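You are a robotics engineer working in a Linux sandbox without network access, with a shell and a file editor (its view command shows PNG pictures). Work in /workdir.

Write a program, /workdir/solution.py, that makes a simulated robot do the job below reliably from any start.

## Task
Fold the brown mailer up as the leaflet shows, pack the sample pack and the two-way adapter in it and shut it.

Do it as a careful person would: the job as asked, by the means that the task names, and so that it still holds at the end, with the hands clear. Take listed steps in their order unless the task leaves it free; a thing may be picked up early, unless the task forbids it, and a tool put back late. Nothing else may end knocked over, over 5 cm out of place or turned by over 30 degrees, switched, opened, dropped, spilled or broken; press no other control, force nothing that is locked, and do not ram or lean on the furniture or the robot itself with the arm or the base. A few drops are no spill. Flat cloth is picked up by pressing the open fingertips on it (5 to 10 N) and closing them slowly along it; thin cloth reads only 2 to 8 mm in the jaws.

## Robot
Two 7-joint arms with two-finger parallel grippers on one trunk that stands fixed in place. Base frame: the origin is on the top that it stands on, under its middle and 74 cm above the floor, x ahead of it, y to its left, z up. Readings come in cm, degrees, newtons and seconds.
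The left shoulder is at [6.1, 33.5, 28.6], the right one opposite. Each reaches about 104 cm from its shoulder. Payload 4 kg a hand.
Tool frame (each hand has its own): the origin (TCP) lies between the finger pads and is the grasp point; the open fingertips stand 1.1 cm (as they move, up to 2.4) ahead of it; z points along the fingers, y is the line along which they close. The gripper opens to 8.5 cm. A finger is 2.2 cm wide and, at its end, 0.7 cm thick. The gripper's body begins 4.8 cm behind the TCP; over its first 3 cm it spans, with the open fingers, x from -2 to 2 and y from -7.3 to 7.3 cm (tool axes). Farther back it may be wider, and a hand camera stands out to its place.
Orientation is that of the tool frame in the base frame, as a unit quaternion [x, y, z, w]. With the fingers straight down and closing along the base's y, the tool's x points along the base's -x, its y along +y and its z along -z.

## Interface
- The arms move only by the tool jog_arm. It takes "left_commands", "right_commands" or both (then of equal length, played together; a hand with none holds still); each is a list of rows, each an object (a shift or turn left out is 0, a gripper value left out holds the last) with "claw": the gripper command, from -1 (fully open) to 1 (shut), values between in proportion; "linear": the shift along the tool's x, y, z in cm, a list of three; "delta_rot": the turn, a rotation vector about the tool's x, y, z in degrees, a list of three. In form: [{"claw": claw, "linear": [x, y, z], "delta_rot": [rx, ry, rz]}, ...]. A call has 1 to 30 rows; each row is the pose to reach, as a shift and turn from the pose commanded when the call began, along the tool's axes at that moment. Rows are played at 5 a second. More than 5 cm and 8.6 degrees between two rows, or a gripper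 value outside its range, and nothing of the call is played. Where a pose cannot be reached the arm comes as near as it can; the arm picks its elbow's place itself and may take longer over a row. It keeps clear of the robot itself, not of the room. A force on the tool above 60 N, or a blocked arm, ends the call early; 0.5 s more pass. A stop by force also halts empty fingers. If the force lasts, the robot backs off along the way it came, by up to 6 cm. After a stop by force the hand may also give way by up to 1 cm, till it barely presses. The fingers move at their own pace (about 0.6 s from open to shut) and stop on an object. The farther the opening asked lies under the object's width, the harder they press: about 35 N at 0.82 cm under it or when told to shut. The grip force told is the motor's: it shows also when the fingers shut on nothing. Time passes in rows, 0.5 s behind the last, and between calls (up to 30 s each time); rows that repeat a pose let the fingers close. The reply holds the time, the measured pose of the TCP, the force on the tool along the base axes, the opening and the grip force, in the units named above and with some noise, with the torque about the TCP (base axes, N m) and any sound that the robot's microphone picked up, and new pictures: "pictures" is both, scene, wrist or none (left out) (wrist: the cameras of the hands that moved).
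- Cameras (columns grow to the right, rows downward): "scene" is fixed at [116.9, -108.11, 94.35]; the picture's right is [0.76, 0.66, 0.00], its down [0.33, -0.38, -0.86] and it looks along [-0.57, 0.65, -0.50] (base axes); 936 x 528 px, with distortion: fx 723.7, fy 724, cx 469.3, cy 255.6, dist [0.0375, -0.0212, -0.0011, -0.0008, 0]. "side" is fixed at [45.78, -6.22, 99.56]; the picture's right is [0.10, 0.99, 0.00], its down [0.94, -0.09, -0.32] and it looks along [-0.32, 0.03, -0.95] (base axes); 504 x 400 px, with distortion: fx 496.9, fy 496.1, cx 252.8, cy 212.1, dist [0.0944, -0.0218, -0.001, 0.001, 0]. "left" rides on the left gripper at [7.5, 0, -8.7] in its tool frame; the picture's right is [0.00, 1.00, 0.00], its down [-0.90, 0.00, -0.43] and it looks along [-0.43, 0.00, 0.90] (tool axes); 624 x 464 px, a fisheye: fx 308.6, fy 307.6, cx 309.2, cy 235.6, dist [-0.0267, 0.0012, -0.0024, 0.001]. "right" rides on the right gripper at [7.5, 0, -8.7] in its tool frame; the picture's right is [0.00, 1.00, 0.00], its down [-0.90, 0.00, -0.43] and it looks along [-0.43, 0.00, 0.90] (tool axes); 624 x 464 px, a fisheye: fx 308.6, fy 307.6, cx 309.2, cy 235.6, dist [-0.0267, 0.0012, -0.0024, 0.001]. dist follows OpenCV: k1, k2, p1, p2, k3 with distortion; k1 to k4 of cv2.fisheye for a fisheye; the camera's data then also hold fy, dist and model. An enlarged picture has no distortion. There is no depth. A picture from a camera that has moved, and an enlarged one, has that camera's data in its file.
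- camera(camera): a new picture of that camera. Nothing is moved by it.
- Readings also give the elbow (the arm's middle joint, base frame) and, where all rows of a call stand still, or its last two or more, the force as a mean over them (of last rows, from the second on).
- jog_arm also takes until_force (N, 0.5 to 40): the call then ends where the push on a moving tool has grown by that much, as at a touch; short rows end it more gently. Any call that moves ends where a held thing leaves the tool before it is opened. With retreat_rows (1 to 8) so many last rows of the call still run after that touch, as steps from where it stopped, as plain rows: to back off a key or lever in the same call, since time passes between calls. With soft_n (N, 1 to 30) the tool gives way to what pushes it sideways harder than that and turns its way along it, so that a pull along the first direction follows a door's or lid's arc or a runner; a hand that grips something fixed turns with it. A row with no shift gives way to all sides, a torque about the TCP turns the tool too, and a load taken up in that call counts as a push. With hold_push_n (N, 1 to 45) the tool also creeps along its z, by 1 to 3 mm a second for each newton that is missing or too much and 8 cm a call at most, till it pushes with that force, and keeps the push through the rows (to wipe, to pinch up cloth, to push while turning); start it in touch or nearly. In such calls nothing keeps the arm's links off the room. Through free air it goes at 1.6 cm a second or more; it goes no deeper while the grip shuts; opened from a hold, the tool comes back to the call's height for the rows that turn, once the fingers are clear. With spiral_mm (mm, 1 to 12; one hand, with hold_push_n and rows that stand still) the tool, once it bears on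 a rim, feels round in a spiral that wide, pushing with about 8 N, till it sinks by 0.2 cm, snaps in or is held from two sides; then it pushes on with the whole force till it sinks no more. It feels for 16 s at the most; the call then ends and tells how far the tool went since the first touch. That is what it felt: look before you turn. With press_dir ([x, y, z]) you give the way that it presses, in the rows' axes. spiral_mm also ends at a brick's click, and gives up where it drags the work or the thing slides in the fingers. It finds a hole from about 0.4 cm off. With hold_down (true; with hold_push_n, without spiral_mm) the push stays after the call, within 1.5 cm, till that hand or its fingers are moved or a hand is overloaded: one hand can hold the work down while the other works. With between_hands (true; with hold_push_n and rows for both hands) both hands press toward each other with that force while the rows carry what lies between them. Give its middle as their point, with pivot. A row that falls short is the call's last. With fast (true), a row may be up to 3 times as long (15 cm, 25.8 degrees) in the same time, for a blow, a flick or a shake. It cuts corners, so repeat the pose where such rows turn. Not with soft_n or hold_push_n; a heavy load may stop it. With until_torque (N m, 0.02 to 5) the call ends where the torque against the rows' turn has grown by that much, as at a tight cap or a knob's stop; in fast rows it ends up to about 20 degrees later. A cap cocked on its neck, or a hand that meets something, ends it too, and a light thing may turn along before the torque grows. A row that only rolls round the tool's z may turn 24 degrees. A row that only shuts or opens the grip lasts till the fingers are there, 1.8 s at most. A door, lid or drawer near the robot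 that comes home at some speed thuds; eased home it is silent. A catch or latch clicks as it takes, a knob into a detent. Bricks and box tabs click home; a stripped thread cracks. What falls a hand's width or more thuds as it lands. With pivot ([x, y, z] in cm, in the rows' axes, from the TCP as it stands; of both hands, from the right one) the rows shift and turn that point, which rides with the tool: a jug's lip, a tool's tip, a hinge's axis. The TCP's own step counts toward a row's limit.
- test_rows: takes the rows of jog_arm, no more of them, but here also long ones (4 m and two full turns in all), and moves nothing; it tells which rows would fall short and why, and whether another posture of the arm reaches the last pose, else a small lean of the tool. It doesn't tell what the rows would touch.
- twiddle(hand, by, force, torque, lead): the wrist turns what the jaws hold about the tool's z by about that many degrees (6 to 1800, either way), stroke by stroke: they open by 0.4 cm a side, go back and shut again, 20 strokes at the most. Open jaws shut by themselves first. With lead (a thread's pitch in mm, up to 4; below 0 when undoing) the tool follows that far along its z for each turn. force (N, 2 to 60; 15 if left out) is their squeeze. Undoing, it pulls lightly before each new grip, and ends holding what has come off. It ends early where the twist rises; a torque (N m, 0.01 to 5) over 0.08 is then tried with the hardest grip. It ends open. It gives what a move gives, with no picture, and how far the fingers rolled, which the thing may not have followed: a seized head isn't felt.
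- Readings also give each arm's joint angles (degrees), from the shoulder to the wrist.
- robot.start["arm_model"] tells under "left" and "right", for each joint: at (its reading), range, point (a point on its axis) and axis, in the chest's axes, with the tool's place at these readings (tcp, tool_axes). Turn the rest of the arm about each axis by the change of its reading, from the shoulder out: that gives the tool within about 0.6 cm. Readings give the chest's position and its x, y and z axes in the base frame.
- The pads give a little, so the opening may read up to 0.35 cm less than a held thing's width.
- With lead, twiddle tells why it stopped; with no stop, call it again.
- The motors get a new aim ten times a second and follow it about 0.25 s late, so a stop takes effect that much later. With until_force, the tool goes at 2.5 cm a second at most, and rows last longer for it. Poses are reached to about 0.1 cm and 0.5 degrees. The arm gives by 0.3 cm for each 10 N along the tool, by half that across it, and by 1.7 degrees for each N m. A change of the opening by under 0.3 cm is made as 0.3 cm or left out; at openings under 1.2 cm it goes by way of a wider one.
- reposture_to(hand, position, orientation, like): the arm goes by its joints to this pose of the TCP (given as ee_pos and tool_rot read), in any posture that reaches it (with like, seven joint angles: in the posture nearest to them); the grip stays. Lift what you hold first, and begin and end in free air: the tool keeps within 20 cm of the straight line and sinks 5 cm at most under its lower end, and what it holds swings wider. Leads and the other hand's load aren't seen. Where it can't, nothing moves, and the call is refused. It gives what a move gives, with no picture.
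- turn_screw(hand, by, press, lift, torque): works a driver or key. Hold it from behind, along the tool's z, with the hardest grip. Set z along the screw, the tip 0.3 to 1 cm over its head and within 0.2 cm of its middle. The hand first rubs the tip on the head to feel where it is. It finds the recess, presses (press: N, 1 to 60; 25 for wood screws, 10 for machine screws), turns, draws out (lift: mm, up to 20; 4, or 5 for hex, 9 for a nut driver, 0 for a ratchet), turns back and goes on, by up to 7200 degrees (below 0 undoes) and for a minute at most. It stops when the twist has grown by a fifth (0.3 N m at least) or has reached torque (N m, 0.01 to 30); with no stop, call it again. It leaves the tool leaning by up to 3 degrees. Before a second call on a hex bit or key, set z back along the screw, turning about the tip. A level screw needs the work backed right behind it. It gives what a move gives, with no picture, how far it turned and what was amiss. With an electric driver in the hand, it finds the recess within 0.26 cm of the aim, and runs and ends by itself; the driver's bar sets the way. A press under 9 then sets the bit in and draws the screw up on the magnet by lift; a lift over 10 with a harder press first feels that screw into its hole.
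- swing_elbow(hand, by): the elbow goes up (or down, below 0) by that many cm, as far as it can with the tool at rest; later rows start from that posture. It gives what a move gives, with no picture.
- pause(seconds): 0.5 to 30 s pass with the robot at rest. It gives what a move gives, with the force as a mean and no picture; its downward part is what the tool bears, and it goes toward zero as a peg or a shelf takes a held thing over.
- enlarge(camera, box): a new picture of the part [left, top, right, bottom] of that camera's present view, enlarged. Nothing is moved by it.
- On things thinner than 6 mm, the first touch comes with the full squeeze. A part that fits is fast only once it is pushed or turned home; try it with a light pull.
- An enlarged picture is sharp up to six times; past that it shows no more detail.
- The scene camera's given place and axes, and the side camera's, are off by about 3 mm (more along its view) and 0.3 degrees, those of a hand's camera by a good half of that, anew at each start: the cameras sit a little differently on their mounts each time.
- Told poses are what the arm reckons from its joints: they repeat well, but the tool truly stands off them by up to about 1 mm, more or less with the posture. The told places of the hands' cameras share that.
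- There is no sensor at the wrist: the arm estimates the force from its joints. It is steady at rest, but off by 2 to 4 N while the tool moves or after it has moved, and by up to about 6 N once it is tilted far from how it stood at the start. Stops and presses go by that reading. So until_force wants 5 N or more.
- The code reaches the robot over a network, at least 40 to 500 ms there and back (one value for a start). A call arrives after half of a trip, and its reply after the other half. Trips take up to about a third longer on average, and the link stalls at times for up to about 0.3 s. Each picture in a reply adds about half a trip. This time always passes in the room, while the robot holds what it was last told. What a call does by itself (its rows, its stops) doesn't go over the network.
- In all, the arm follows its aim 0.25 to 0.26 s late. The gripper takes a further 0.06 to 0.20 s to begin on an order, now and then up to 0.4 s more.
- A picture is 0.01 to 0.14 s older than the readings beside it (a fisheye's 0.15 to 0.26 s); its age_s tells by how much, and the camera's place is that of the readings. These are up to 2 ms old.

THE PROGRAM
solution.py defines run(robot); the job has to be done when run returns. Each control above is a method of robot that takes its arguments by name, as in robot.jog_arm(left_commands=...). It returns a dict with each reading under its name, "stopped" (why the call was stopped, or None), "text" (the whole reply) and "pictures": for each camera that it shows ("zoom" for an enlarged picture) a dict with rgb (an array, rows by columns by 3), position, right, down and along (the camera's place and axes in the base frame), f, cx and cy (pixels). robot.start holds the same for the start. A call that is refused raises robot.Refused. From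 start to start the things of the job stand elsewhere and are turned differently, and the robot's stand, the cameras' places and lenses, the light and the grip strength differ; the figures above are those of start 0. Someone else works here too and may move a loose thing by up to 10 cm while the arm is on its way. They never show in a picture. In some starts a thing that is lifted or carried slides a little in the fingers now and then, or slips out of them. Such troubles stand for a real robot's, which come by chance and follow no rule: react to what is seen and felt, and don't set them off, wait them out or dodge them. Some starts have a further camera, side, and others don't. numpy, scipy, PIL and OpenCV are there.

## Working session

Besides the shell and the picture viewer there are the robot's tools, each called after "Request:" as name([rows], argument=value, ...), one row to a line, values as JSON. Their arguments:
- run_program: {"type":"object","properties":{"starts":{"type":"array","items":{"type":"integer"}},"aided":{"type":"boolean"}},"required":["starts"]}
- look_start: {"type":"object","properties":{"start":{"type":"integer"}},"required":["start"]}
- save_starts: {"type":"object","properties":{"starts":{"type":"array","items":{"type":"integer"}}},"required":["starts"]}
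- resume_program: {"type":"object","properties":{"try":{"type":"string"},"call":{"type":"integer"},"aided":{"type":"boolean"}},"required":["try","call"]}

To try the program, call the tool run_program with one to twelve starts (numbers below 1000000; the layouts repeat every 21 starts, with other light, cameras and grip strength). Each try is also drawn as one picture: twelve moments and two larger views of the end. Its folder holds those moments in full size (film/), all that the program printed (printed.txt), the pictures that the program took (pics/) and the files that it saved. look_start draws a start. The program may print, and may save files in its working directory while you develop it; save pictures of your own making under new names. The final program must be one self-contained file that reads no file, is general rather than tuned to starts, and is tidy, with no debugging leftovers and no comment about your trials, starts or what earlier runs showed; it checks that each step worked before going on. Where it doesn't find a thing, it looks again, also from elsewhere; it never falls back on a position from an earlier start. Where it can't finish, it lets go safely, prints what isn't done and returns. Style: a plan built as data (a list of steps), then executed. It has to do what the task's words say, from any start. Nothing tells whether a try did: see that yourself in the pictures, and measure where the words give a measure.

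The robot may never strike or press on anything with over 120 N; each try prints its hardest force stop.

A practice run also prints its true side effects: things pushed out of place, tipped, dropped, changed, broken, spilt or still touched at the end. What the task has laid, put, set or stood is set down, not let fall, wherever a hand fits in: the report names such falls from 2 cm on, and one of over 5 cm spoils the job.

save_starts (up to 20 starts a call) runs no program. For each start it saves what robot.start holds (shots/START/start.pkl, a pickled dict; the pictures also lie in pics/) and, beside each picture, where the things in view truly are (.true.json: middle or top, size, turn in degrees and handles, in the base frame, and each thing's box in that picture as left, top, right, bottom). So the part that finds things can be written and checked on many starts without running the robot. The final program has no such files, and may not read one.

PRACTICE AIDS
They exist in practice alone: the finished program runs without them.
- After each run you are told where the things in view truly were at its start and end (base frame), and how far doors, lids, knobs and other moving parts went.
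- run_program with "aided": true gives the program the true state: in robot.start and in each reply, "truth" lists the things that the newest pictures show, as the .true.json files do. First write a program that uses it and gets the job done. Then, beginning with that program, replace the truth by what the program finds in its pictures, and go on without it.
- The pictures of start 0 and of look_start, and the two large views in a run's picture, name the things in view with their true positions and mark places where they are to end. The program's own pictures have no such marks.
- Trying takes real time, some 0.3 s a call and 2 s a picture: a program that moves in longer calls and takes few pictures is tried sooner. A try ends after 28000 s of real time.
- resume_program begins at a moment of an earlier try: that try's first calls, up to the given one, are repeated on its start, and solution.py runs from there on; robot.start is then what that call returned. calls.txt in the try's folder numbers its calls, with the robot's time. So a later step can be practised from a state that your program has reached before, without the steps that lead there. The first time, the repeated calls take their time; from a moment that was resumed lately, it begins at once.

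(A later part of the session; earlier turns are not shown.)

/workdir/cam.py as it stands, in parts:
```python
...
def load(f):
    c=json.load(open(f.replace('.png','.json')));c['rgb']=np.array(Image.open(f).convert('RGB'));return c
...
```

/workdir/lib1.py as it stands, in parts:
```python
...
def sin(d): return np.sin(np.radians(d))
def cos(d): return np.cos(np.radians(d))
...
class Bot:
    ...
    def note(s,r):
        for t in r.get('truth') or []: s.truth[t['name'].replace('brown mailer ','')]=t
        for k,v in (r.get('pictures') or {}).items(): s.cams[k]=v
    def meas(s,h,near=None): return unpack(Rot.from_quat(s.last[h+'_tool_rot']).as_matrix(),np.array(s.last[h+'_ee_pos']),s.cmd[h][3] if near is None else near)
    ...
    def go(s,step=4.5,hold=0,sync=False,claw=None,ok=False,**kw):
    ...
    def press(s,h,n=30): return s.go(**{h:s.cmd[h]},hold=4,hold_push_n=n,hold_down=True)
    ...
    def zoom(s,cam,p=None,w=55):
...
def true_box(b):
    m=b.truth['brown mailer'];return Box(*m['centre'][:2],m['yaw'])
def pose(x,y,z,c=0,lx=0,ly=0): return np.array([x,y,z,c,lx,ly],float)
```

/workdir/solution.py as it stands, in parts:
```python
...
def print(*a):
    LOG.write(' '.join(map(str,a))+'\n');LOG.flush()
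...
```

View /workdir/pics/a.png

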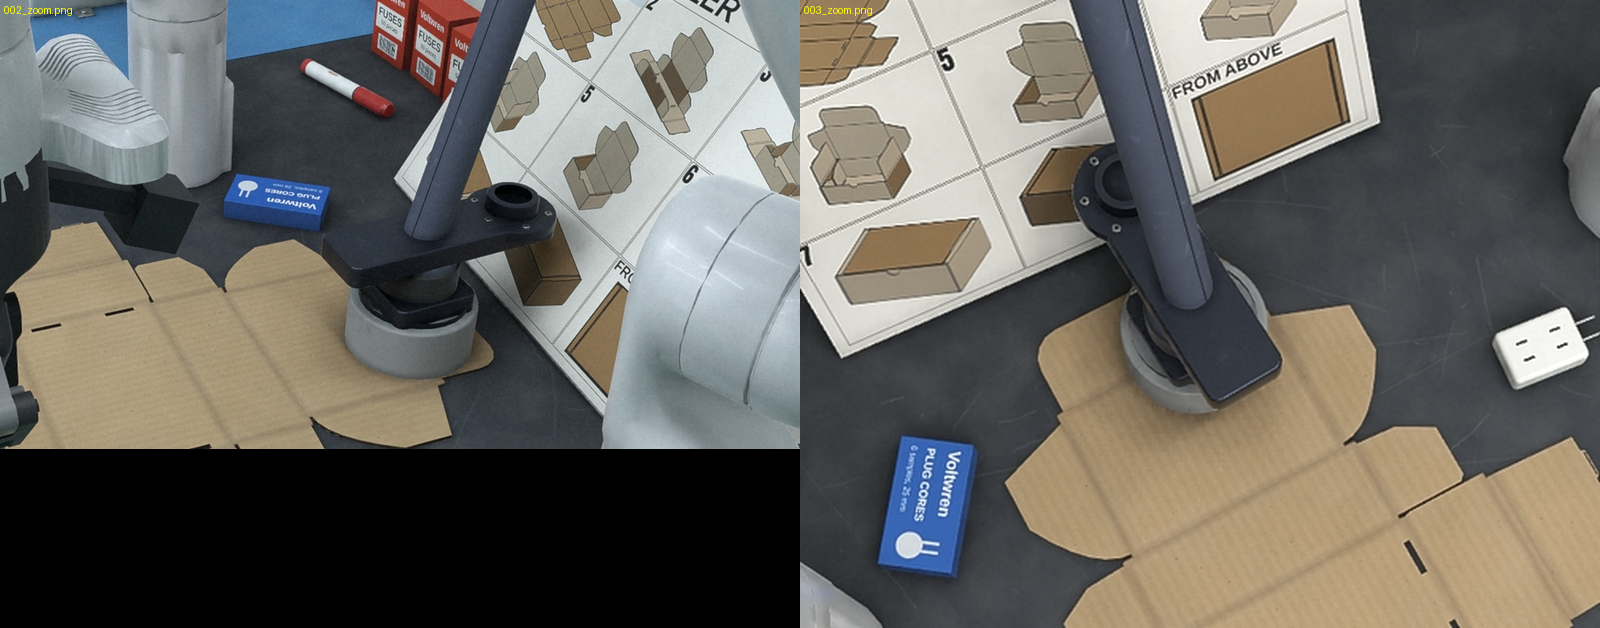

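```bash
cd /workdir && ls && cat lib1.py && cat e5.py
```

```text
cam.py
e1.py
e2.py
e3.py
e4.py
e5.py
edge.py
edges.pkl
geo.py
lib0.py
lib1.py
mont.py
pics
runs
shots
solution.py
start0
import numpy as np, time
from scipy.spatial.transform import Rotation as Rot
LOG=open('log.txt','w')
def print(*a):
    LOG.write(' '.join(map(str,a))+'\n');LOG.flush()
HANDS=('left','right')
def sin(d): return np.sin(np.radians(d))
def cos(d): return np.cos(np.radians(d))
def turn(v): return Rot.from_rotvec(np.radians(v)).as_matrix()
def axes(p): return turn([-p[5],p[4],0])@turn([0,0,p[3]])@np.diag([1.,-1,-1])
def matrix(p):
    T=np.eye(4);T[:3,:3]=axes(p);T[:3,3]=p[:3]-2.4*T[:3,2];return T
def unpack(R,tcp,near):
    up=-R[:,2];s=np.hypot(up[0],up[1]);lean=up[:2]/max(s,1e-9)*np.degrees(np.arctan2(s,up[2]))
    x=turn([lean[1],-lean[0],0])@R[:,0];c=np.degrees(np.arctan2(x[1],x[0]))
    return np.r_[tcp+2.4*R[:,2],near+(c-near+180)%360-180,lean]
class Bot:
    def __init__(s,robot):
        s.r=robot;s.last=robot.start;s.truth={};s.cams={};s.note(robot.start);s.cmd={}
        for h,g in zip(HANDS,(1,-1)):
            p=np.array(s.last[h+'_ee_pos']);az=np.degrees(np.arctan2(p[1]-33*g,p[0]-6))
            s.cmd[h]=s.meas(h,az-g*s.last[h+'_joint angles'][6])
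    def note(s,r):
        for t in r.get('truth') or []: s.truth[t['name'].replace('brown mailer ','')]=t
        for k,v in (r.get('pictures') or {}).items(): s.cams[k]=v
    def meas(s,h,near=None): return unpack(Rot.from_quat(s.last[h+'_tool_rot']).as_matrix(),np.array(s.last[h+'_ee_pos']),s.cmd[h][3] if near is None else near)
    def force(s,h): return np.array(s.last[h+'_contact_force'])
    def go(s,step=4.5,hold=0,sync=False,claw=None,ok=False,**kw):
        P={h:kw.pop(h) for h in HANDS if h in kw}
        P={h:(p if isinstance(p,list) else [p]) for h,p in P.items()}
        n=max(len(p) for p in P.values())
        for h in P: P[h]=[s.cmd[h]]+P[h]+[P[h][-1]]*(n-len(P[h]))
        rows={h:[] for h in P}
        for i in range(n):
            k=1
            for h in P:
                d=P[h][i+1]-P[h][i];ang=abs(d[3])+np.hypot(d[4],d[5])
                k=max(k,int(np.ceil(max((np.linalg.norm(d[:3])+2.4*np.radians(np.hypot(d[4],d[5])))/step,ang/8.3))))
            for h in P: rows[h]+=[P[h][i]+(P[h][i+1]-P[h][i])*(j+1)/k for j in range(k)]
        for h in P: rows[h]+=[rows[h][-1]]*hold
        for a in range(0,len(rows[h]),30):
            args={}
            for h in P:
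                inv=np.linalg.inv(matrix(s.cmd[h]));L=[]
                for p in rows[h][a:a+30]:
                    D=inv@matrix(p)
                    row={'linear':D[:3,3].tolist(),'delta_rot':np.degrees(Rot.from_matrix(D[:3,:3]).as_rotvec()).tolist()}
                    if claw and h in claw: row['claw']=claw[h]
                    L.append(row)
                args[h+'_commands']=L
            r=s.r.jog_arm(**args,**kw);s.last=r;s.note(r)
            for h in P: s.cmd[h]=rows[h][a:a+30][-1].copy()
            extra=[l for l in r['text'].split('\n') if not l.startswith(('clock','left_','right_','chest')) and 'joints allow' not in l]
            print('t%.0f'%r['clock'],*[f"{h[0].upper()} e{np.round((s.meas(h)-s.cmd[h])[:3],2)} F{s.force(h)} w{r[h+'_width']}" for h in P],*[e[:150] for e in extra])
            if 'out of reach' in r['text'] and not ok: print(r['text']);raise RuntimeError('reach')
            if r['stopped']: break
        if sync or r['stopped'] or 'hold_push_n' in kw:
            for h in P: s.cmd[h]=s.meas(h)
        return r
    def press(s,h,n=30): return s.go(**{h:s.cmd[h]},hold=4,hold_push_n=n,hold_down=True)
    def rise(s,h,dz=3): return s.go(**{h:s.cmd[h]+[0,0,dz,0,0,0]},sync=True)
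    def zoom(s,cam,p=None,w=55):
        if cam not in s.cams: s.note(s.r.camera(camera=cam))
        if p is None: p=[*s.truth['brown mailer']['centre'][:2],6]
        c=s.cams[cam];D=np.asarray(p)-c['position'];z=D@c['along']
        u=c['f']*(D@c['right'])/z+c['cx'];v=c['f']*(D@c['down'])/z+c['cy'];w=w*c['f']/z/2
        H,W=c['rgb'].shape[:2];w=min(w,W/2);h=w*H/W;u=np.clip(u,w,W-w);v=np.clip(v,h,H-h)
        r=s.r.enlarge(camera=cam,box=[int(u-w),int(v-h),int(u+w),int(v+h)]);s.note(r)
        ab=lambda n:''.join(w[0] if w!='wing' else 'W' for w in n.split()[2:])
        print('  Z',' '.join(f"{ab(t['name'])}={t['now']}" for t in r.get('truth') or [] if 'now' in t and abs(t['now'])>1.5),[(t['centre'],t['yaw'],t['tilt']) for t in r.get('truth') or [] if t['name']=='brown mailer'])
class Box:
    def __init__(s,x,y,yaw): s.x,s.y,s.yaw=x,y,yaw
    def __call__(s,x,y,z,c=-90,lx=0,ly=0):
        a,b=cos(s.yaw),sin(s.yaw)
        return np.array([s.x+a*x-b*y,s.y+b*x+a*y,z,s.yaw+c,a*lx-b*ly,b*lx+a*ly])
def true_box(b):
    m=b.truth['brown mailer'];return Box(*m['centre'][:2],m['yaw'])
def pose(x,y,z,c=0,lx=0,ly=0): return np.array([x,y,z,c,lx,ly],float)
def run(robot):
    b=Bot(robot);B=true_box(b)
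    def Z(): b.zoom('scene')
    b.go(left=pose(35,22,22,0),right=pose(38,-22,22,0),claw={'left':1,'right':1},sync=True)
    b.go(left=[B(6,2,10),B(6,2,.6)],right=[B(-5,-14,10),B(-5,-14,1)],sync=True)
    b.press('left')
    def A(a,L): return B(-5,-5.9-L*cos(a)-1.1,L*sin(a))
    def C(a,L): return B(-5,-5.9-(L*cos(a)+1.1+.15*sin(a)),.15+L*sin(a)-.15*cos(a))
    b.go(right=[B(-5,-14,0),A(0,5.5)],step=.5,hold=1)
    b.go(right=[A(a,5.5) for a in range(5,56,5)]+[C(a,5.3) for a in range(60,131,10)]+[C(142,5.3)],hold=1)
    robot.pause(seconds=5);Z()
    b.go(right=[C(a,5.3) for a in (120,100,80,60)]+[B(-5,-10,10)],sync=True)
    b.rise('left');Z()
    B=true_box(b);f=b.truth['front wall']['now']
    def G(B,th,om,r=3.3,press=0):
        L=11.8-press
        return B(-5,5.9-L*cos(th)-r*cos(om),.15+L*sin(th)+r*sin(om),0,0,om-90)
    b.go(left=pose(25,18,15,30),right=G(B,0,f,9),claw={'right':.3},sync=True)
    b.go(right=G(B,0,f))
    b.go(right=b.cmd['right'],claw={'right':1},hold=2)
    B2=Box(31,-4,90)
    b.go(right=G(B2,0,f),step=1.5);Z()
    B=B2
    b.go(left=[B(7.5,13.5,10,0),B(7.5,13.5,.6,0)],sync=True)
    b.press('left',20)
    for th in (30,60,90):
        b.go(right=[G(B,t,f+(95-f)*t/90,press=.4*max(0,t-45)/45) for t in np.linspace(th-25,th,6)],hold=1);Z()
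    b.rise('left');b.go(left=pose(20,18,15,70),sync=True);Z()
    for th in (105,120,130,138):
        b.go(right=[G(B,t,95+(th-90)*.5,press=.4) for t in np.linspace(th-10,th,3)],hold=1);Z()
    robot.pause(seconds=6)
    b.go(right=[G(B,t,95+(t-90)*.5,press=.2) for t in np.linspace(130,90,6)]);Z()
    b.go(right=[G(B,t,f+(95-f)*t/90) for t in np.linspace(85,45,6)]);Z()
    b.go(right=[G(B,t,f+(95-f)*t/90) for t in np.linspace(40,0,6)]);Z()
    b.go(right=b.cmd['right'],claw={'right':.3},hold=2)
    b.go(right=G(B,0,f,10),sync=True);Z();b.zoom('side')
```

```bash
cd /workdir && head -c 5000 runs/010_start13/log.txt; ls runs/010_start13 runs/010_start13/pics | head -50; cat cam.py mont.py
```

```text
t5 L e[-0.01 -0.01 -0.04] F[0.3 0.2 0.1] w0.0 R e[-0.05  0.   -0.06] F[-0.5 -2.3 -0.1] w0.0
t7 L e[-0.13 -0.1   0.1 ] F[-0.4  1.1  1.1] w0.0 R e[0.11 0.04 0.08] F[-1.7 -1.   0.6] w0.0
t9 L e[ 0.01  0.03 -0.47] F[-3.5  6.9 29.3] w0.0
t11 R e[ 0.73 -0.11  0.12] F[11.6 -4.4  0.2] w0.0
t16 R e[ 0.02 -0.06 -0.03] F[-1.2  1.1  0. ] w0.0
  Z  [([23.3, -3.9, 0.2], 86.0, 0)]
t24 R e[-0.02 -0.03  0.07] F[-0.5 -0.7 -1.2] w0.0
t24 L e[ 0.06 -0.01 -1.1 ] F[-0.1 -0.1 -0.9] w0.0
  Z  [([23.3, -3.9, 0.2], 86.0, 0)]
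t29 L e[-0.41 -2.14 -1.76] F[ 0.5 -1.4 -0.8] w0.0 R e[-0.62  0.1   1.79] F[ 0.3 -1.6  2.8] w3.0 right hand out of reach, approached as far as the arm can: row 19 (row 19: joint 6 at its end (1 is at the shoulder); short by 0.5 cm and 5.0 degrees)
clock: 29.0
left_ee_pos: [24.59, 15.86, 15.64]
left_tool_rot: [0.975, 0.221, 0.0, -0.001]
left_contact_force: [0.5, -1.4, -0.8]
left_wrist_torque: [0.0, 0.09, 0.14]
left_width: 0.0
left_grasp_force: 17.1
left_joint angles: [31.1, 7.0, -12.5, 132.3, 2.4, 40.9, -70.9]
left_elbow: [10.6, 30.91, 70.41]
right_ee_pos: [39.49, -10.01, 2.6]
right_tool_rot: [0.653, 0.46, -0.463, -0.385]
right_contact_force: [0.3, -1.6, 2.8]
right_wrist_torque: [-0.13, 0.1, 0.17]
right_width: 3.0
right_grasp_force: 0.0
right_joint angles: [6.1, 92.7, -42.5, 41.2, 5.5, 117.8, 34.6]
right_elbow: [47.91, -29.19, 27.0]
right hand out of reach, approached as far as the arm can: row 19 (row 19: joint 6 at its end (1 is at the shoulder); short by 0.5 cm and 5.0 degrees)
left joints allow a turn about the tool's z of: [340.0, -110.0]
right joints allow a turn about the tool's z of: [220.0, -140.0]
chest position: [-0.0, -0.01, 28.59]
chest axes: [[1.0, 0.0, 0.0], [0.0, 1.0, 0.0], [0.0, 0.0, 1.0]]
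runs/010_start13:
calls.txt
film
film.png
log.txt
pics
printed.txt
solution.py

runs/010_start13/pics:
000_left.json
000_left.png
000_right.json
000_right.png
000_scene.json
000_scene.png
000_side.json
000_side.png
010_zoom.json
010_zoom.png
013_zoom.json
013_zoom.png
import numpy as np, json, cv2
from PIL import Image
def load(f):
    c=json.load(open(f.replace('.png','.json')));c['rgb']=np.array(Image.open(f).convert('RGB'));return c
def project(c,P):
    D=np.asarray(P,float)-np.asarray(c['position'])
    x,y,z=D@np.asarray(c['right']),D@np.asarray(c['down']),D@np.asarray(c['along'])
    k=c.get('dist')
    if c.get('model')=='fisheye':
        r=np.hypot(x,y)+1e-9;t=np.arctan2(r,z);t2=t*t
        s=t*(1+t2*(k[0]+t2*(k[1]+t2*(k[2]+t2*k[3]))))/r;a,b=x*s,y*s
    else:
        a,b=x/z,y/z
        if k is not None:
            r2=a*a+b*b;s=1+r2*(k[0]+r2*(k[1]+r2*k[4]))
            a,b=a*s+2*k[2]*a*b+k[3]*(r2+2*a*a),b*s+k[2]*(r2+2*b*b)+2*k[3]*a*b
    return np.stack([c['f']*a+c['cx'],c.get('fy',c['f'])*b+c['cy']],-1)
def rect(c,cx,cy,yaw,x0,x1,y0,y1,s,z=.3):
    X,Y=np.meshgrid(np.arange(x0,x1,1/s),np.arange(y1,y0,-1/s));a=np.radians(yaw)
    P=np.stack([cx+X*np.cos(a)-Y*np.sin(a),cy+X*np.sin(a)+Y*np.cos(a),X*0+z],-1)
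    u=project(c,P).astype(np.float32)
    return cv2.remap(c['rgb'],u[...,0],u[...,1],cv2.INTER_CUBIC)
def grid(im,x0,x1,y0,y1,s):
    im=im.copy()
    for x in range(int(np.ceil(x0)),int(x1)+1):
        for y in range(int(np.ceil(y0)),int(y1)+1):
            cv2.circle(im,(int((x-x0)*s),int((y1-y)*s)),2 if x%5==0 and y%5==0 else 1,(255,0,0) if x%5==0 or y%5==0 else (0,255,255),-1)
    return im
import sys,glob
from PIL import Image,ImageDraw
def mont(fs,cols,w,out='pics/a.png'):
    ims=[Image.open(f).convert('RGB') for f in fs]
    h=max(int(i.height*w/i.width) for i in ims)
    M=Image.new('RGB',(w*cols,h*((len(ims)+cols-1)//cols)))
    for j,(f,im) in enumerate(zip(fs,ims)):
        im=im.resize((w,int(im.height*w/im.width)),Image.LANCZOS);ImageDraw.Draw(im).text((4,4),f.split('/')[-1],fill=(255,255,0))
        M.paste(im,((j%cols)*w,(j//cols)*h))
    M.save(out)
if __name__=='__main__':
    run=sorted(glob.glob('runs/%03d*'%int(sys.argv[1])))[0]
    fs=sorted(glob.glob(run+'/'+sys.argv[2]))
    sel=eval('fs['+sys.argv[3]+']') if ':' in sys.argv[3] else [fs[int(i)] for i in sys.argv[3].split(',')]
    mont(sel,int(sys.argv[4]),int(sys.argv[5]))
```

View /workdir/start0/pics/000_scene.png

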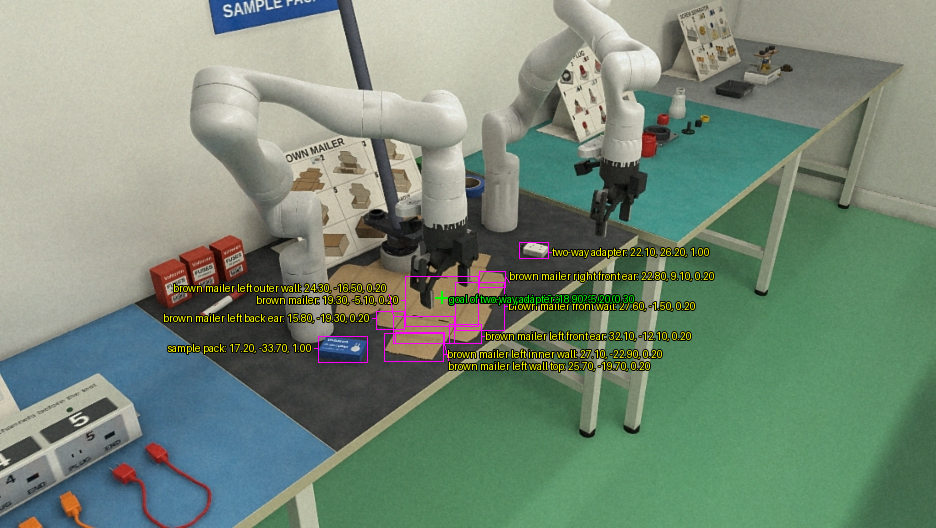

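```bash
cd /workdir && cat runs/010_start13/calls.txt | head -20; cat runs/009_start13/log.txt | head -20; diff runs/009_start13/solution.py runs/010_start13/solution.py | tail -5; sed -n '/def run/,$p' runs/009_start13/solution.py | head -30; python3 -c "
import json
d=json.load(open('shots/13/pics/000_scene.true.json'))
for t in (d if isinstance(d,list) else d.get('things',d)): print(t)
" | cut -c1-330
```

```text
1 5.0 s jog_arm
2 7.4 s jog_arm
3 9.1 s jog_arm
4 11.2 s jog_arm
5 16.1 s jog_arm
6 21.7 s pause
7 21.8 s enlarge
8 23.6 s jog_arm
9 24.4 s jog_arm
10 24.6 s enlarge
11 29.0 s jog_arm
t3.0 l err [-0.01  0.    0.  ] 0.1 F [-0.3  0.2  0.1] w 0.0 r err [-0.06  0.02  0.02] 0.2 F [ 0.2 -0.9 -0.4] w 0.0
  zoom scene {} [([23.5, -3.8, 0.2], 87.0, 0)]
  zoom side {} [([23.5, -3.8, 0.2], 87.0, 0)]
t6.4 (l F [-0.2  0.2  0.1]) r err [-0.01  0.01 -0.02] 0.4 F [ 1.2 -0.6 -0.4] w 0.0
t9.2 l err [-0.03  0.03 -0.02] 0.5 F [-0.4  0.5  0.8] w 0.0 r err [ 0.02  0.03 -0.08] 0.2 F [-1.3 -1.1 -0.4] w 0.0
t11.0 l err [-0.06 -0.03 -0.39] 0.3 F [-2.   6.3 32.4] w 0.0 (r F [-1.3 -1.3  0. ])
t12.8 (l F [-2.4  4.8 29.8]) r err [ 0.7  -0.07  0.13] 0.9 F [ 9.3 -3.9  1.6] w 0.0
t16.6 (l F [-2.7  4.7 29.5]) r err [ 0.46 -0.1   0.85] 0.3 F [ 4.6 -5.9 19.6] w 0.0
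t18.4 (l F [-2.7  4.8 29.4]) r err [0.09 0.   0.13] 0.2 F [ 0.7 -1.3  4.1] w 0.0
pause 0 2.384185791015625e-06
  zoom scene {'front wall': 134.4} [([23.4, -3.8, 0.2], 87.0, 0)]
t20.4 (l F [-2.7  4.8 29.8]) r err [ 0.03 -0.   -0.03] 0.2 F [-0.9 -0.9  0.5] w 0.0
  zoom scene {'front wall': 68.8, 'left front ear': -0.6, 'right front ear': -0.6} [([23.4, -3.8, 0.2], 87.0, 0)]
t22.4 (l F [-2.5  4.6 29.6]) r err [0.11 0.04 0.1 ] 0.3 F [1.7 0.6 3.7] w 0.0
pause 10 15.085224151611328
  zoom scene {'front wall': 134.6, 'right front ear': -0.9, 'left front ear': -0.9} [([23.4, -3.9, 0.2], 87.0, 0)]
t35.0 (l F [-2.4  4.7 29.5]) r err [ 0.    0.01 -0.02] 0.2 F [-1.  -0.3  0.7] w 0.0
  zoom scene {'front wall': 79.8, 'left front ear': -0.9, 'right front ear': -0.9} [([23.4, -3.9, 0.2], 87.0, 0)]
t36.9 (l F [-2.3  4.7 29.4]) r err [0.06 0.02 0.11] 0.3 F [2.3 0.5 0.1] w 0.0
pause 20 32.32133746147156
>     b.go(right=[G(B,t,95+(t-90)*.5,press=.2) for t in np.linspace(130,90,6)]);Z()
>     b.go(right=[G(B,t,f+(95-f)*t/90) for t in np.linspace(85,45,6)]);Z()
>     b.go(right=[G(B,t,f+(95-f)*t/90) for t in np.linspace(40,0,6)]);Z()
>     b.go(right=b.cmd['right'],claw={'right':.3},hold=2)
>     b.go(right=G(B,0,f,10),sync=True);Z();b.zoom('side')
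def run(robot):
    b=Bot(robot);M=b.box()
    yaw=b.truth['brown mailer']['yaw']
    def P(x,y,z,psi=0): return frame(down(yaw-90+psi),(M@[x,y,z+2.4,1])[:3])
    def Z(): b.zoom('scene',M[:3,3]+[0,0,3],50)
    b.go(left=frame(down(0),[40,25,25]),right=frame(down(-90),[40,-25,25]),claw={'left':1,'right':1})
    b.zoom('scene',[2,0,12],60);b.zoom('side',[2,0,12],50)
    b.go(right=frame(down(-179),[40,-25,25]))
    b.go(left=[P(6,2,10),P(6,2,.6)],right=[P(-4,-14,10,180),P(-4,-14,1,180)])
    b.go(left=b.cmd['left'],hold=5,hold_push_n=30,hold_down=True)
    def A(a,L): a=np.radians(a);return P(-4,-5.9-L*np.cos(a)-1.1,.0+L*np.sin(a),180)
    def B(a,L): a=np.radians(a);return P(-4,-5.9-(L*np.cos(a)+1.1+.15*np.sin(a)),.15+L*np.sin(a)-.15*np.cos(a),180)
    b.go(right=[P(-4,-14,.0,180),A(0,5.5)],step=.5,hold=1)
    b.go(right=[A(a,5.5) for a in range(5,56,5)]+[B(a,5.3) for a in range(60,91,10)],hold=1)
    for pk,w in ((137,0),(137,10),(137,20),(137,30),(137,60),(145,0),(145,30)):
        b.go(right=[B(a,5.3) for a in np.linspace(70,pk,5)],hold=1)
        t=time.time()
        for i in range(0,w,30): robot.pause(seconds=min(w,30))
        print('pause',w,time.time()-t);Z()
        b.go(right=[B(a,5.3) for a in np.linspace(pk,55,5)],hold=1);Z()
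    b.go(right=P(-4,-14,10,180))
    b.go(left=frame(down(90),[25,10,15]),right=frame(down(-179),[40,-25,25]))
    for psi in (90,180):
      b.go(left=frame(down(psi),[25,10,15]))
      for y in (0,4,8,12,16):
        for z in (3,15):
            inv=np.linalg.inv(b.cmd['left'])
            rows=[{'linear':(inv@[x,y,z,1])[:3].tolist()} for x in [25]+list(range(18,-8,-1))]
            r=robot.test_rows(left_commands=rows)
            print(psi,y,z,r['text'][:260].replace('\n',' | '))
{'name': 'brown mailer', 'centre': [23.5, -3.8, 0.2], 'size': [18.6, 11.8, 0.3], 'yaw': 87.0, 'tilt': 0, 'foot_top_z': [0.0, 0.3], 'box': [369, 293, 503, 405]}
{'name': 'sample pack', 'centre': [0.7, -21.6, 1.0], 'size': [9.0, 5.0, 1.9], 'yaw': -39.0, 'tilt': 0, 'foot_top_z': [0.0, 1.9], 'box': [496, 218, 559, 252]}
{'name': 'brown mailer inside', 'top': [23.1, -3.8, 0.3], 'size': [14.2, 9.1], 'yaw': 87.0}
{'name': 'two-way adapter', 'centre': [13.0, 21.1, 1.0], 'size': [7.2, 4.0, 1.9], 'yaw': 81.0, 'tilt': 0, 'foot_top_z': [0.0, 1.9], 'box': [578, 423, 632, 485]}
{'name': 'brown mailer right front ear', 'centre': [32.9, 7.3, 0.2], 'handles': [[32.7, 9.4, 0.2]], 'moves': 'turns', 'axis': [1.0, -0.05, 0.0], 'pivot': [33.0, 4.7, 0.2], 'now': -0.0, 'shut_open': [90.0, 0.0], 'box': [355, 403, 417, 448]}
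{'name': 'brown mailer left front ear', 'centre': [31.8, -15.9, 0.2], 'handles': [[31.3, -17.9, 0.2]], 'moves': 'turns', 'axis': [-1.0, 0.05, 0.0], 'pivot': [32.1, -13.3, 0.2], 'now': -0.0, 'shut_open': [90.0, 0.0], 'box': [322, 291, 367, 322]}
{'name': 'brown mailer right inner wall', 'centre': [24.4, 15.6, 0.2], 'handles': [[24.5, 17.9, 0.2]], 'moves': 'turns', 'axis': [1.0, -0.05, 0.0], 'pivot': [24.3, 12.5, 0.2], 'now': 0.0, 'shut_open': [90.0, 0.0], 'box': [428, 421, 545, 492]}
{'name': 'brown mailer right wall top', 'centre': [24.3, 12.1, 0.2], 'moves': 'turns', 'axis': [1.0, -0.05, 0.0], 'pivot': [24.2, 11.8, 0.2], 'now': 0.0, 'shut_open': [90.0, 0.0], 'box': [427, 417, 524, 447]}
{'name': 'brown mailer right outer wall', 'centre': [24.1, 8.7, 0.2], 'moves': 'turns', 'axis': [1.0, -0.05, 0.0], 'pivot': [23.9, 5.5, 0.2], 'now': -0.0, 'shut_open': [90.0, 0.0], 'box': [408, 379, 525, 446]}
{'name': 'brown mailer front wall', 'centre': [32.5, -4.3, 0.2], 'moves': 'turns', 'axis': [-0.05, -1.0, 0.0], 'pivot': [29.4, -4.1, 0.2], 'now': 0.0, 'shut_open': [90.0, 0.0], 'box': [323, 312, 407, 418]}
{'name': 'brown mailer left inner wall', 'centre': [22.5, -23.2, 0.2], 'handles': [[22.4, -25.5, 0.2]], 'moves': 'turns', 'axis': [-1.0, 0.05, 0.0], 'pivot': [22.6, -20.1, 0.2], 'now': 0.0, 'shut_open': [90.0, 0.0], 'box': [352, 246, 434, 282]}
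{'name': 'brown mailer left wall top', 'centre': [22.7, -19.8, 0.2], 'moves': 'turns', 'axis': [-1.0, 0.05, 0.0], 'pivot': [22.7, -19.4, 0.2], 'now': 0.0, 'shut_open': [90.0, 0.0], 'box': [360, 267, 435, 285]}
{'name': 'brown mailer left outer wall', 'centre': [22.8, -16.3, 0.2], 'moves': 'turns', 'axis': [-1.0, 0.05, 0.0], 'pivot': [23.0, -13.1, 0.2], 'now': -0.0, 'shut_open': [90.0, 0.0], 'box': [358, 269, 452, 311]}
{'name': 'brown mailer right back ear', 'centre': [15.1, 8.2, 0.2], 'handles': [[15.6, 10.3, 0.2]], 'moves': 'turns', 'axis': [1.0, -0.05, 0.0], 'pivot': [14.8, 5.6, 0.2], 'now': 0.0, 'shut_open': [90.0, 0.0], 'box': [504, 366, 556, 409]}
{'name': 'brown mailer back wall', 'centre': [14.4, -3.4, 0.2], 'moves': 'turns', 'axis': [0.05, 1.0, 0.0], 'pivot': [17.6, -3.5, 0.2], 'now': -0.0, 'shut_open': [90.0, 0.0], 'box': [453, 285, 549, 379]}
{'name': 'brown mailer left back ear', 'centre': [14.0, -15.0, 0.2], 'handles': [[14.3, -17.1, 0.2]], 'moves': 'turns', 'axis': [-1.0, 0.05, 0.0], 'pivot': [13.9, -12.3, 0.2], 'now': 0.0, 'shut_open': [90.0, 0.0], 'box': [443, 267, 493, 294]}
```

```bash
cd /workdir && ls pics; python3 - <<'E'
from PIL import Image
a=Image.open('shots/13/pics/000_side.png');b=Image.open('shots/13/pics/000_scene.png')
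M=Image.new('RGB',(a.width+b.width,max(a.height,b.height)));M.paste(a,(0,0));M.paste(b,(a.width,0));M.save('pics/a.png')
E
```

```text
a.png
m_scene_0.png
m_scene_12.png
m_scene_18.png
m_scene_6.png
m_side_0.png
m_side_12.png
```

View /workdir/pics/a.png

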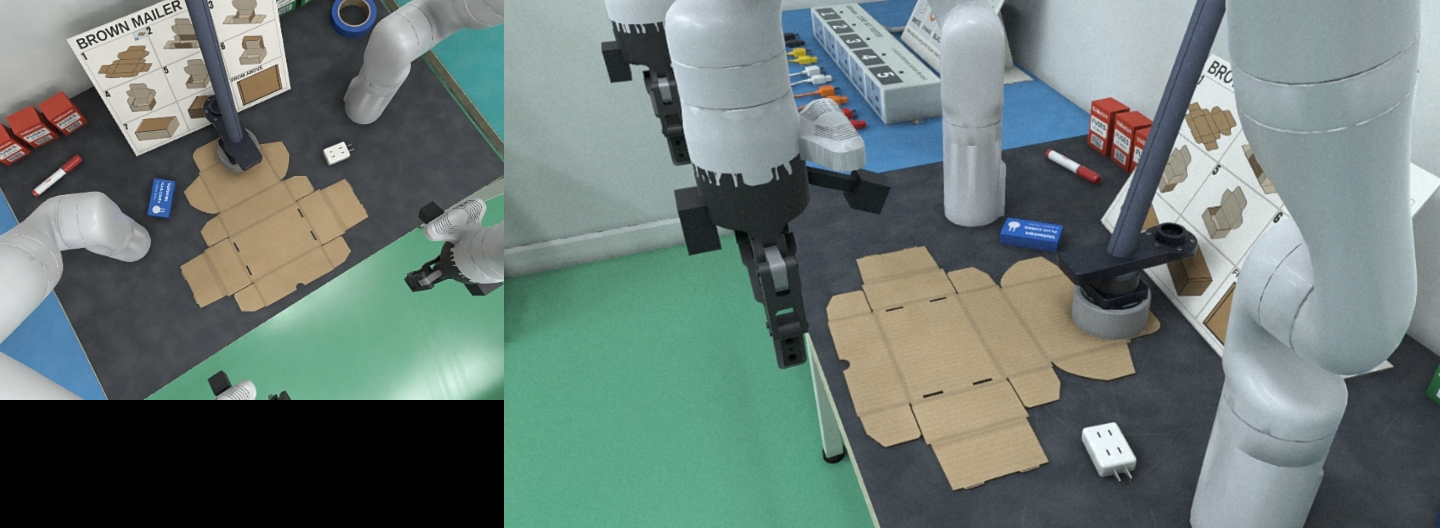

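```bash
cd /workdir && cat > e6.py <<'E'
def run(robot):
    b=Bot(robot);B=true_box(b)
    def T(*n): return [b.truth[k]['now'] for k in n]
    def see(): b.note(robot.camera(camera='side'))
    b.go(left=pose(35,22,22,0),right=pose(38,-22,22,0),claw={'left':1,'right':1},sync=True)
    b.go(left=[B(5,3,10),B(5,3,.6)],right=[B(-3,-13.6,10),B(-3,-13.6,1)],sync=True)
    b.press('left',40)
    def A(a,L): return B(-3,-5.9-L*cos(a)-1.1,L*sin(a))
    for z in (.2,0,-.2,-.4,0): b.go(right=B(-3,-13.6,z),hold=2)
    b.go(right=A(0,5.5),step=.5,hold=1)
    for a in (3,6,9,12,15,18,22,26,30,35,40):
        r=b.go(right=A(a,5.5));t0=T('front wall');has='truth' in r and bool(r['truth']);see()
        m=b.meas('right');w=T('front wall')[0]
        print('  a',a,has,t0,'wall',w,'tipz %.2f'%m[2],'over bottom corner %.2f'%(m[2]-(.15+6.3*sin(w)-.15*cos(w))),b.truth['brown mailer']['centre'],b.truth['brown mailer']['yaw'],np.round(m[4:],1))
    b.go(right=[A(40,8),B(-3,-13,12)],sync=True);see();print(T('front wall'));b.zoom('scene')
    B=true_box(b)
    b.go(right=[B(-24.5,0,12,0),B(-24.5,0,1,0)],sync=True)
    def A(a,L): return B(-16-L*cos(a)-1.1,0,L*sin(a),0)
    b.go(right=B(-24.2,0,0,0));b.go(right=A(0,5.7),step=.5,hold=1)
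    N=('left outer wall','left wall top','left inner wall')
    for a in (0,3,6,9,12,15,18,22,26,30,35,40):
        b.go(right=A(a,5.7));see();m=b.meas('right')
        print('  a',a,T(*N),'tipz %.2f'%m[2],b.truth['brown mailer']['centre'],b.truth['brown mailer']['yaw'],np.round(m[4:],1))
    b.zoom('scene')
E
cat lib1.py e6.py > solution.py
```

```text
(no output)
```

Request:
run_program(starts=[13], aided=true)

```text
start 13: the program crashed; ended at 33 s after 35 calls; force stops 0; side effects: mailer is still touched; picture: runs/011_start13/film.png
truly, at the start (base frame, cm): brown mailer middle [23.5, -3.8, 0.2], turned 87.0 degrees; sample pack middle [0.7, -21.6, 1.0], turned -39.0 degrees; brown mailer inside top [23.1, -3.8, 0.3], turned 87.0 degrees; two-way adapter middle [13.0, 21.1, 1.0], turned 81.0 degrees; brown mailer right front ear middle [32.9, 7.3, 0.2], turned to -0.0 degrees (shut 90.0, open 0.0); brown mailer left front ear middle [31.8, -15.9, 0.2], turned to -0.0 degrees (shut 90.0, open 0.0); brown mailer right inner wall middle [24.4, 15.6, 0.2], turned to 0.0 degrees (shut 90.0, open 0.0); brown mailer right wall top middle [24.3, 12.1, 0.2], turned to 0.0 degrees (shut 90.0, open 0.0); brown mailer right outer wall middle [24.1, 8.7, 0.2], turned to -0.0 degrees (shut 90.0, open 0.0); brown mailer front wall middle [32.5, -4.3, 0.2], turned to 0.0 degrees (shut 90.0, open 0.0); brown mailer left inner wall middle [22.5, -23.2, 0.2], turned to 0.0 degrees (shut 90.0, open 0.0); brown mailer left wall top middle [22.7, -19.8, 0.2], turned to 0.0 degrees (shut 90.0, open 0.0); brown mailer left outer wall middle [22.8, -16.3, 0.2], turned to -0.0 degrees (shut 90.0, open 0.0); brown mailer right back ear middle [15.1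, 8.2, 0.2], turned to 0.0 degrees (shut 90.0, open 0.0); brown mailer back wall middle [14.4, -3.4, 0.2], turned to -0.0 degrees (shut 90.0, open 0.0); brown mailer left back ear middle [14.0, -15.0, 0.2], turned to 0.0 degrees (shut 90.0, open 0.0)
truly, at the end (base frame, cm): brown mailer middle [23.4, -3.9, 0.2], turned 87.0 degrees; sample pack middle [0.7, -21.6, 1.0], turned -39.0 degrees; brown mailer inside top [23.0, -3.8, 0.3], turned 87.0 degrees; two-way adapter middle [13.0, 21.1, 1.0], turned 81.0 degrees; brown mailer back wall middle [14.4, -3.4, 0.2], turned to 0.0 degrees (shut 90.0, open 0.0); brown mailer right outer wall middle [24.1, 8.6, 0.2], turned to 0.1 degrees (shut 90.0, open 0.0); brown mailer right back ear middle [15.1, 8.2, 0.2], turned to 0.1 degrees (shut 90.0, open 0.0); brown mailer right wall top middle [24.3, 12.1, 0.2], turned to -0.0 degrees (shut 90.0, open 0.0); brown mailer front wall middle [32.4, -4.3, 0.9], turned to 13.1 degrees (shut 90.0, open 0.0); brown mailer right front ear middle [32.9, 7.3, 0.8], turned to 0.0 degrees (shut 90.0, open 0.0); brown mailer right inner wall middle [24.5, 15.5, 0.2], turned to -0.0 degrees (shut 90.0, open 0.0); brown mailer left inner wall middle [22.4, -23.3, 0.2], turned to -0.0 degrees (shut 90.0, open 0.0); brown mailer lid middle [5.5, -2.9, 0.2], turned to -0.0 degrees (shut 90.0, open 0.0); brown mailer right lid wing middle [6.0, 7.6, 0.2], turned to 0.0 degrees (shut 90.0, open 0.0); brown mailer left wall top middle [22.6, -19.8, 0.2], turned to -0.0 degrees (shut 90.0, open 0.0); brown mailer left back ear middle [13.9, -15.0, 0.2], turned to 0.0 degrees (shut 90.0, open 0.0)
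truly, parts that move: brown mailer right front ear turns from 90 (shut) to 0 (open) degrees: -0 at the start, -0 to -0 on the way, 0 at the end; brown mailer left front ear turns from 90 (shut) to 0 (open) degrees: -0 at the start, -0 to -0 on the way, -0 at the end; brown mailer right inner wall turns from 90 (shut) to 0 (open) degrees: 0 at the start, 0 to 0 on the way, -0 at the end; brown mailer right wall top turns from 90 (shut) to 0 (open) degrees: 0 at the start, 0 to 0 on the way, -0 at the end; brown mailer right outer wall turns from 90 (shut) to 0 (open) degrees: -0 at the start, -0 to 0.1 on the way, 0.1 at the end; brown mailer front wall turns from 90 (shut) to 0 (open) degrees: 0 at the start, 0 to 37.2 on the way, 13.1 at the end; brown mailer left inner wall turns from 90 (shut) to 0 (open) degrees: 0 at the start, 0 to 0 on the way, -0 at the end; brown mailer left wall top turns from 90 (shut) to 0 (open) degrees: 0 at the start, 0 to 0 on the way, -0 at the end
Traceback (most recent call last):
  File "solution.py", line 95, in run
    b.go(right=[B(-24.5,0,12,0),B(-24.5,0,1,0)],sync=True)
    ~~~~^^^^^^^^^^^^^^^^^^^^^^^^^^^^^^^^^^^^^^^^^^^^^^^^^^
  File "solution.py", line 55, in go
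    if 'out of reach' in r['text'] and not ok: print(r['text']);raise RuntimeError('reach')
                                                                ^^^^^^^^^^^^^^^^^^^^^^^^^^^
RuntimeError: reach
```

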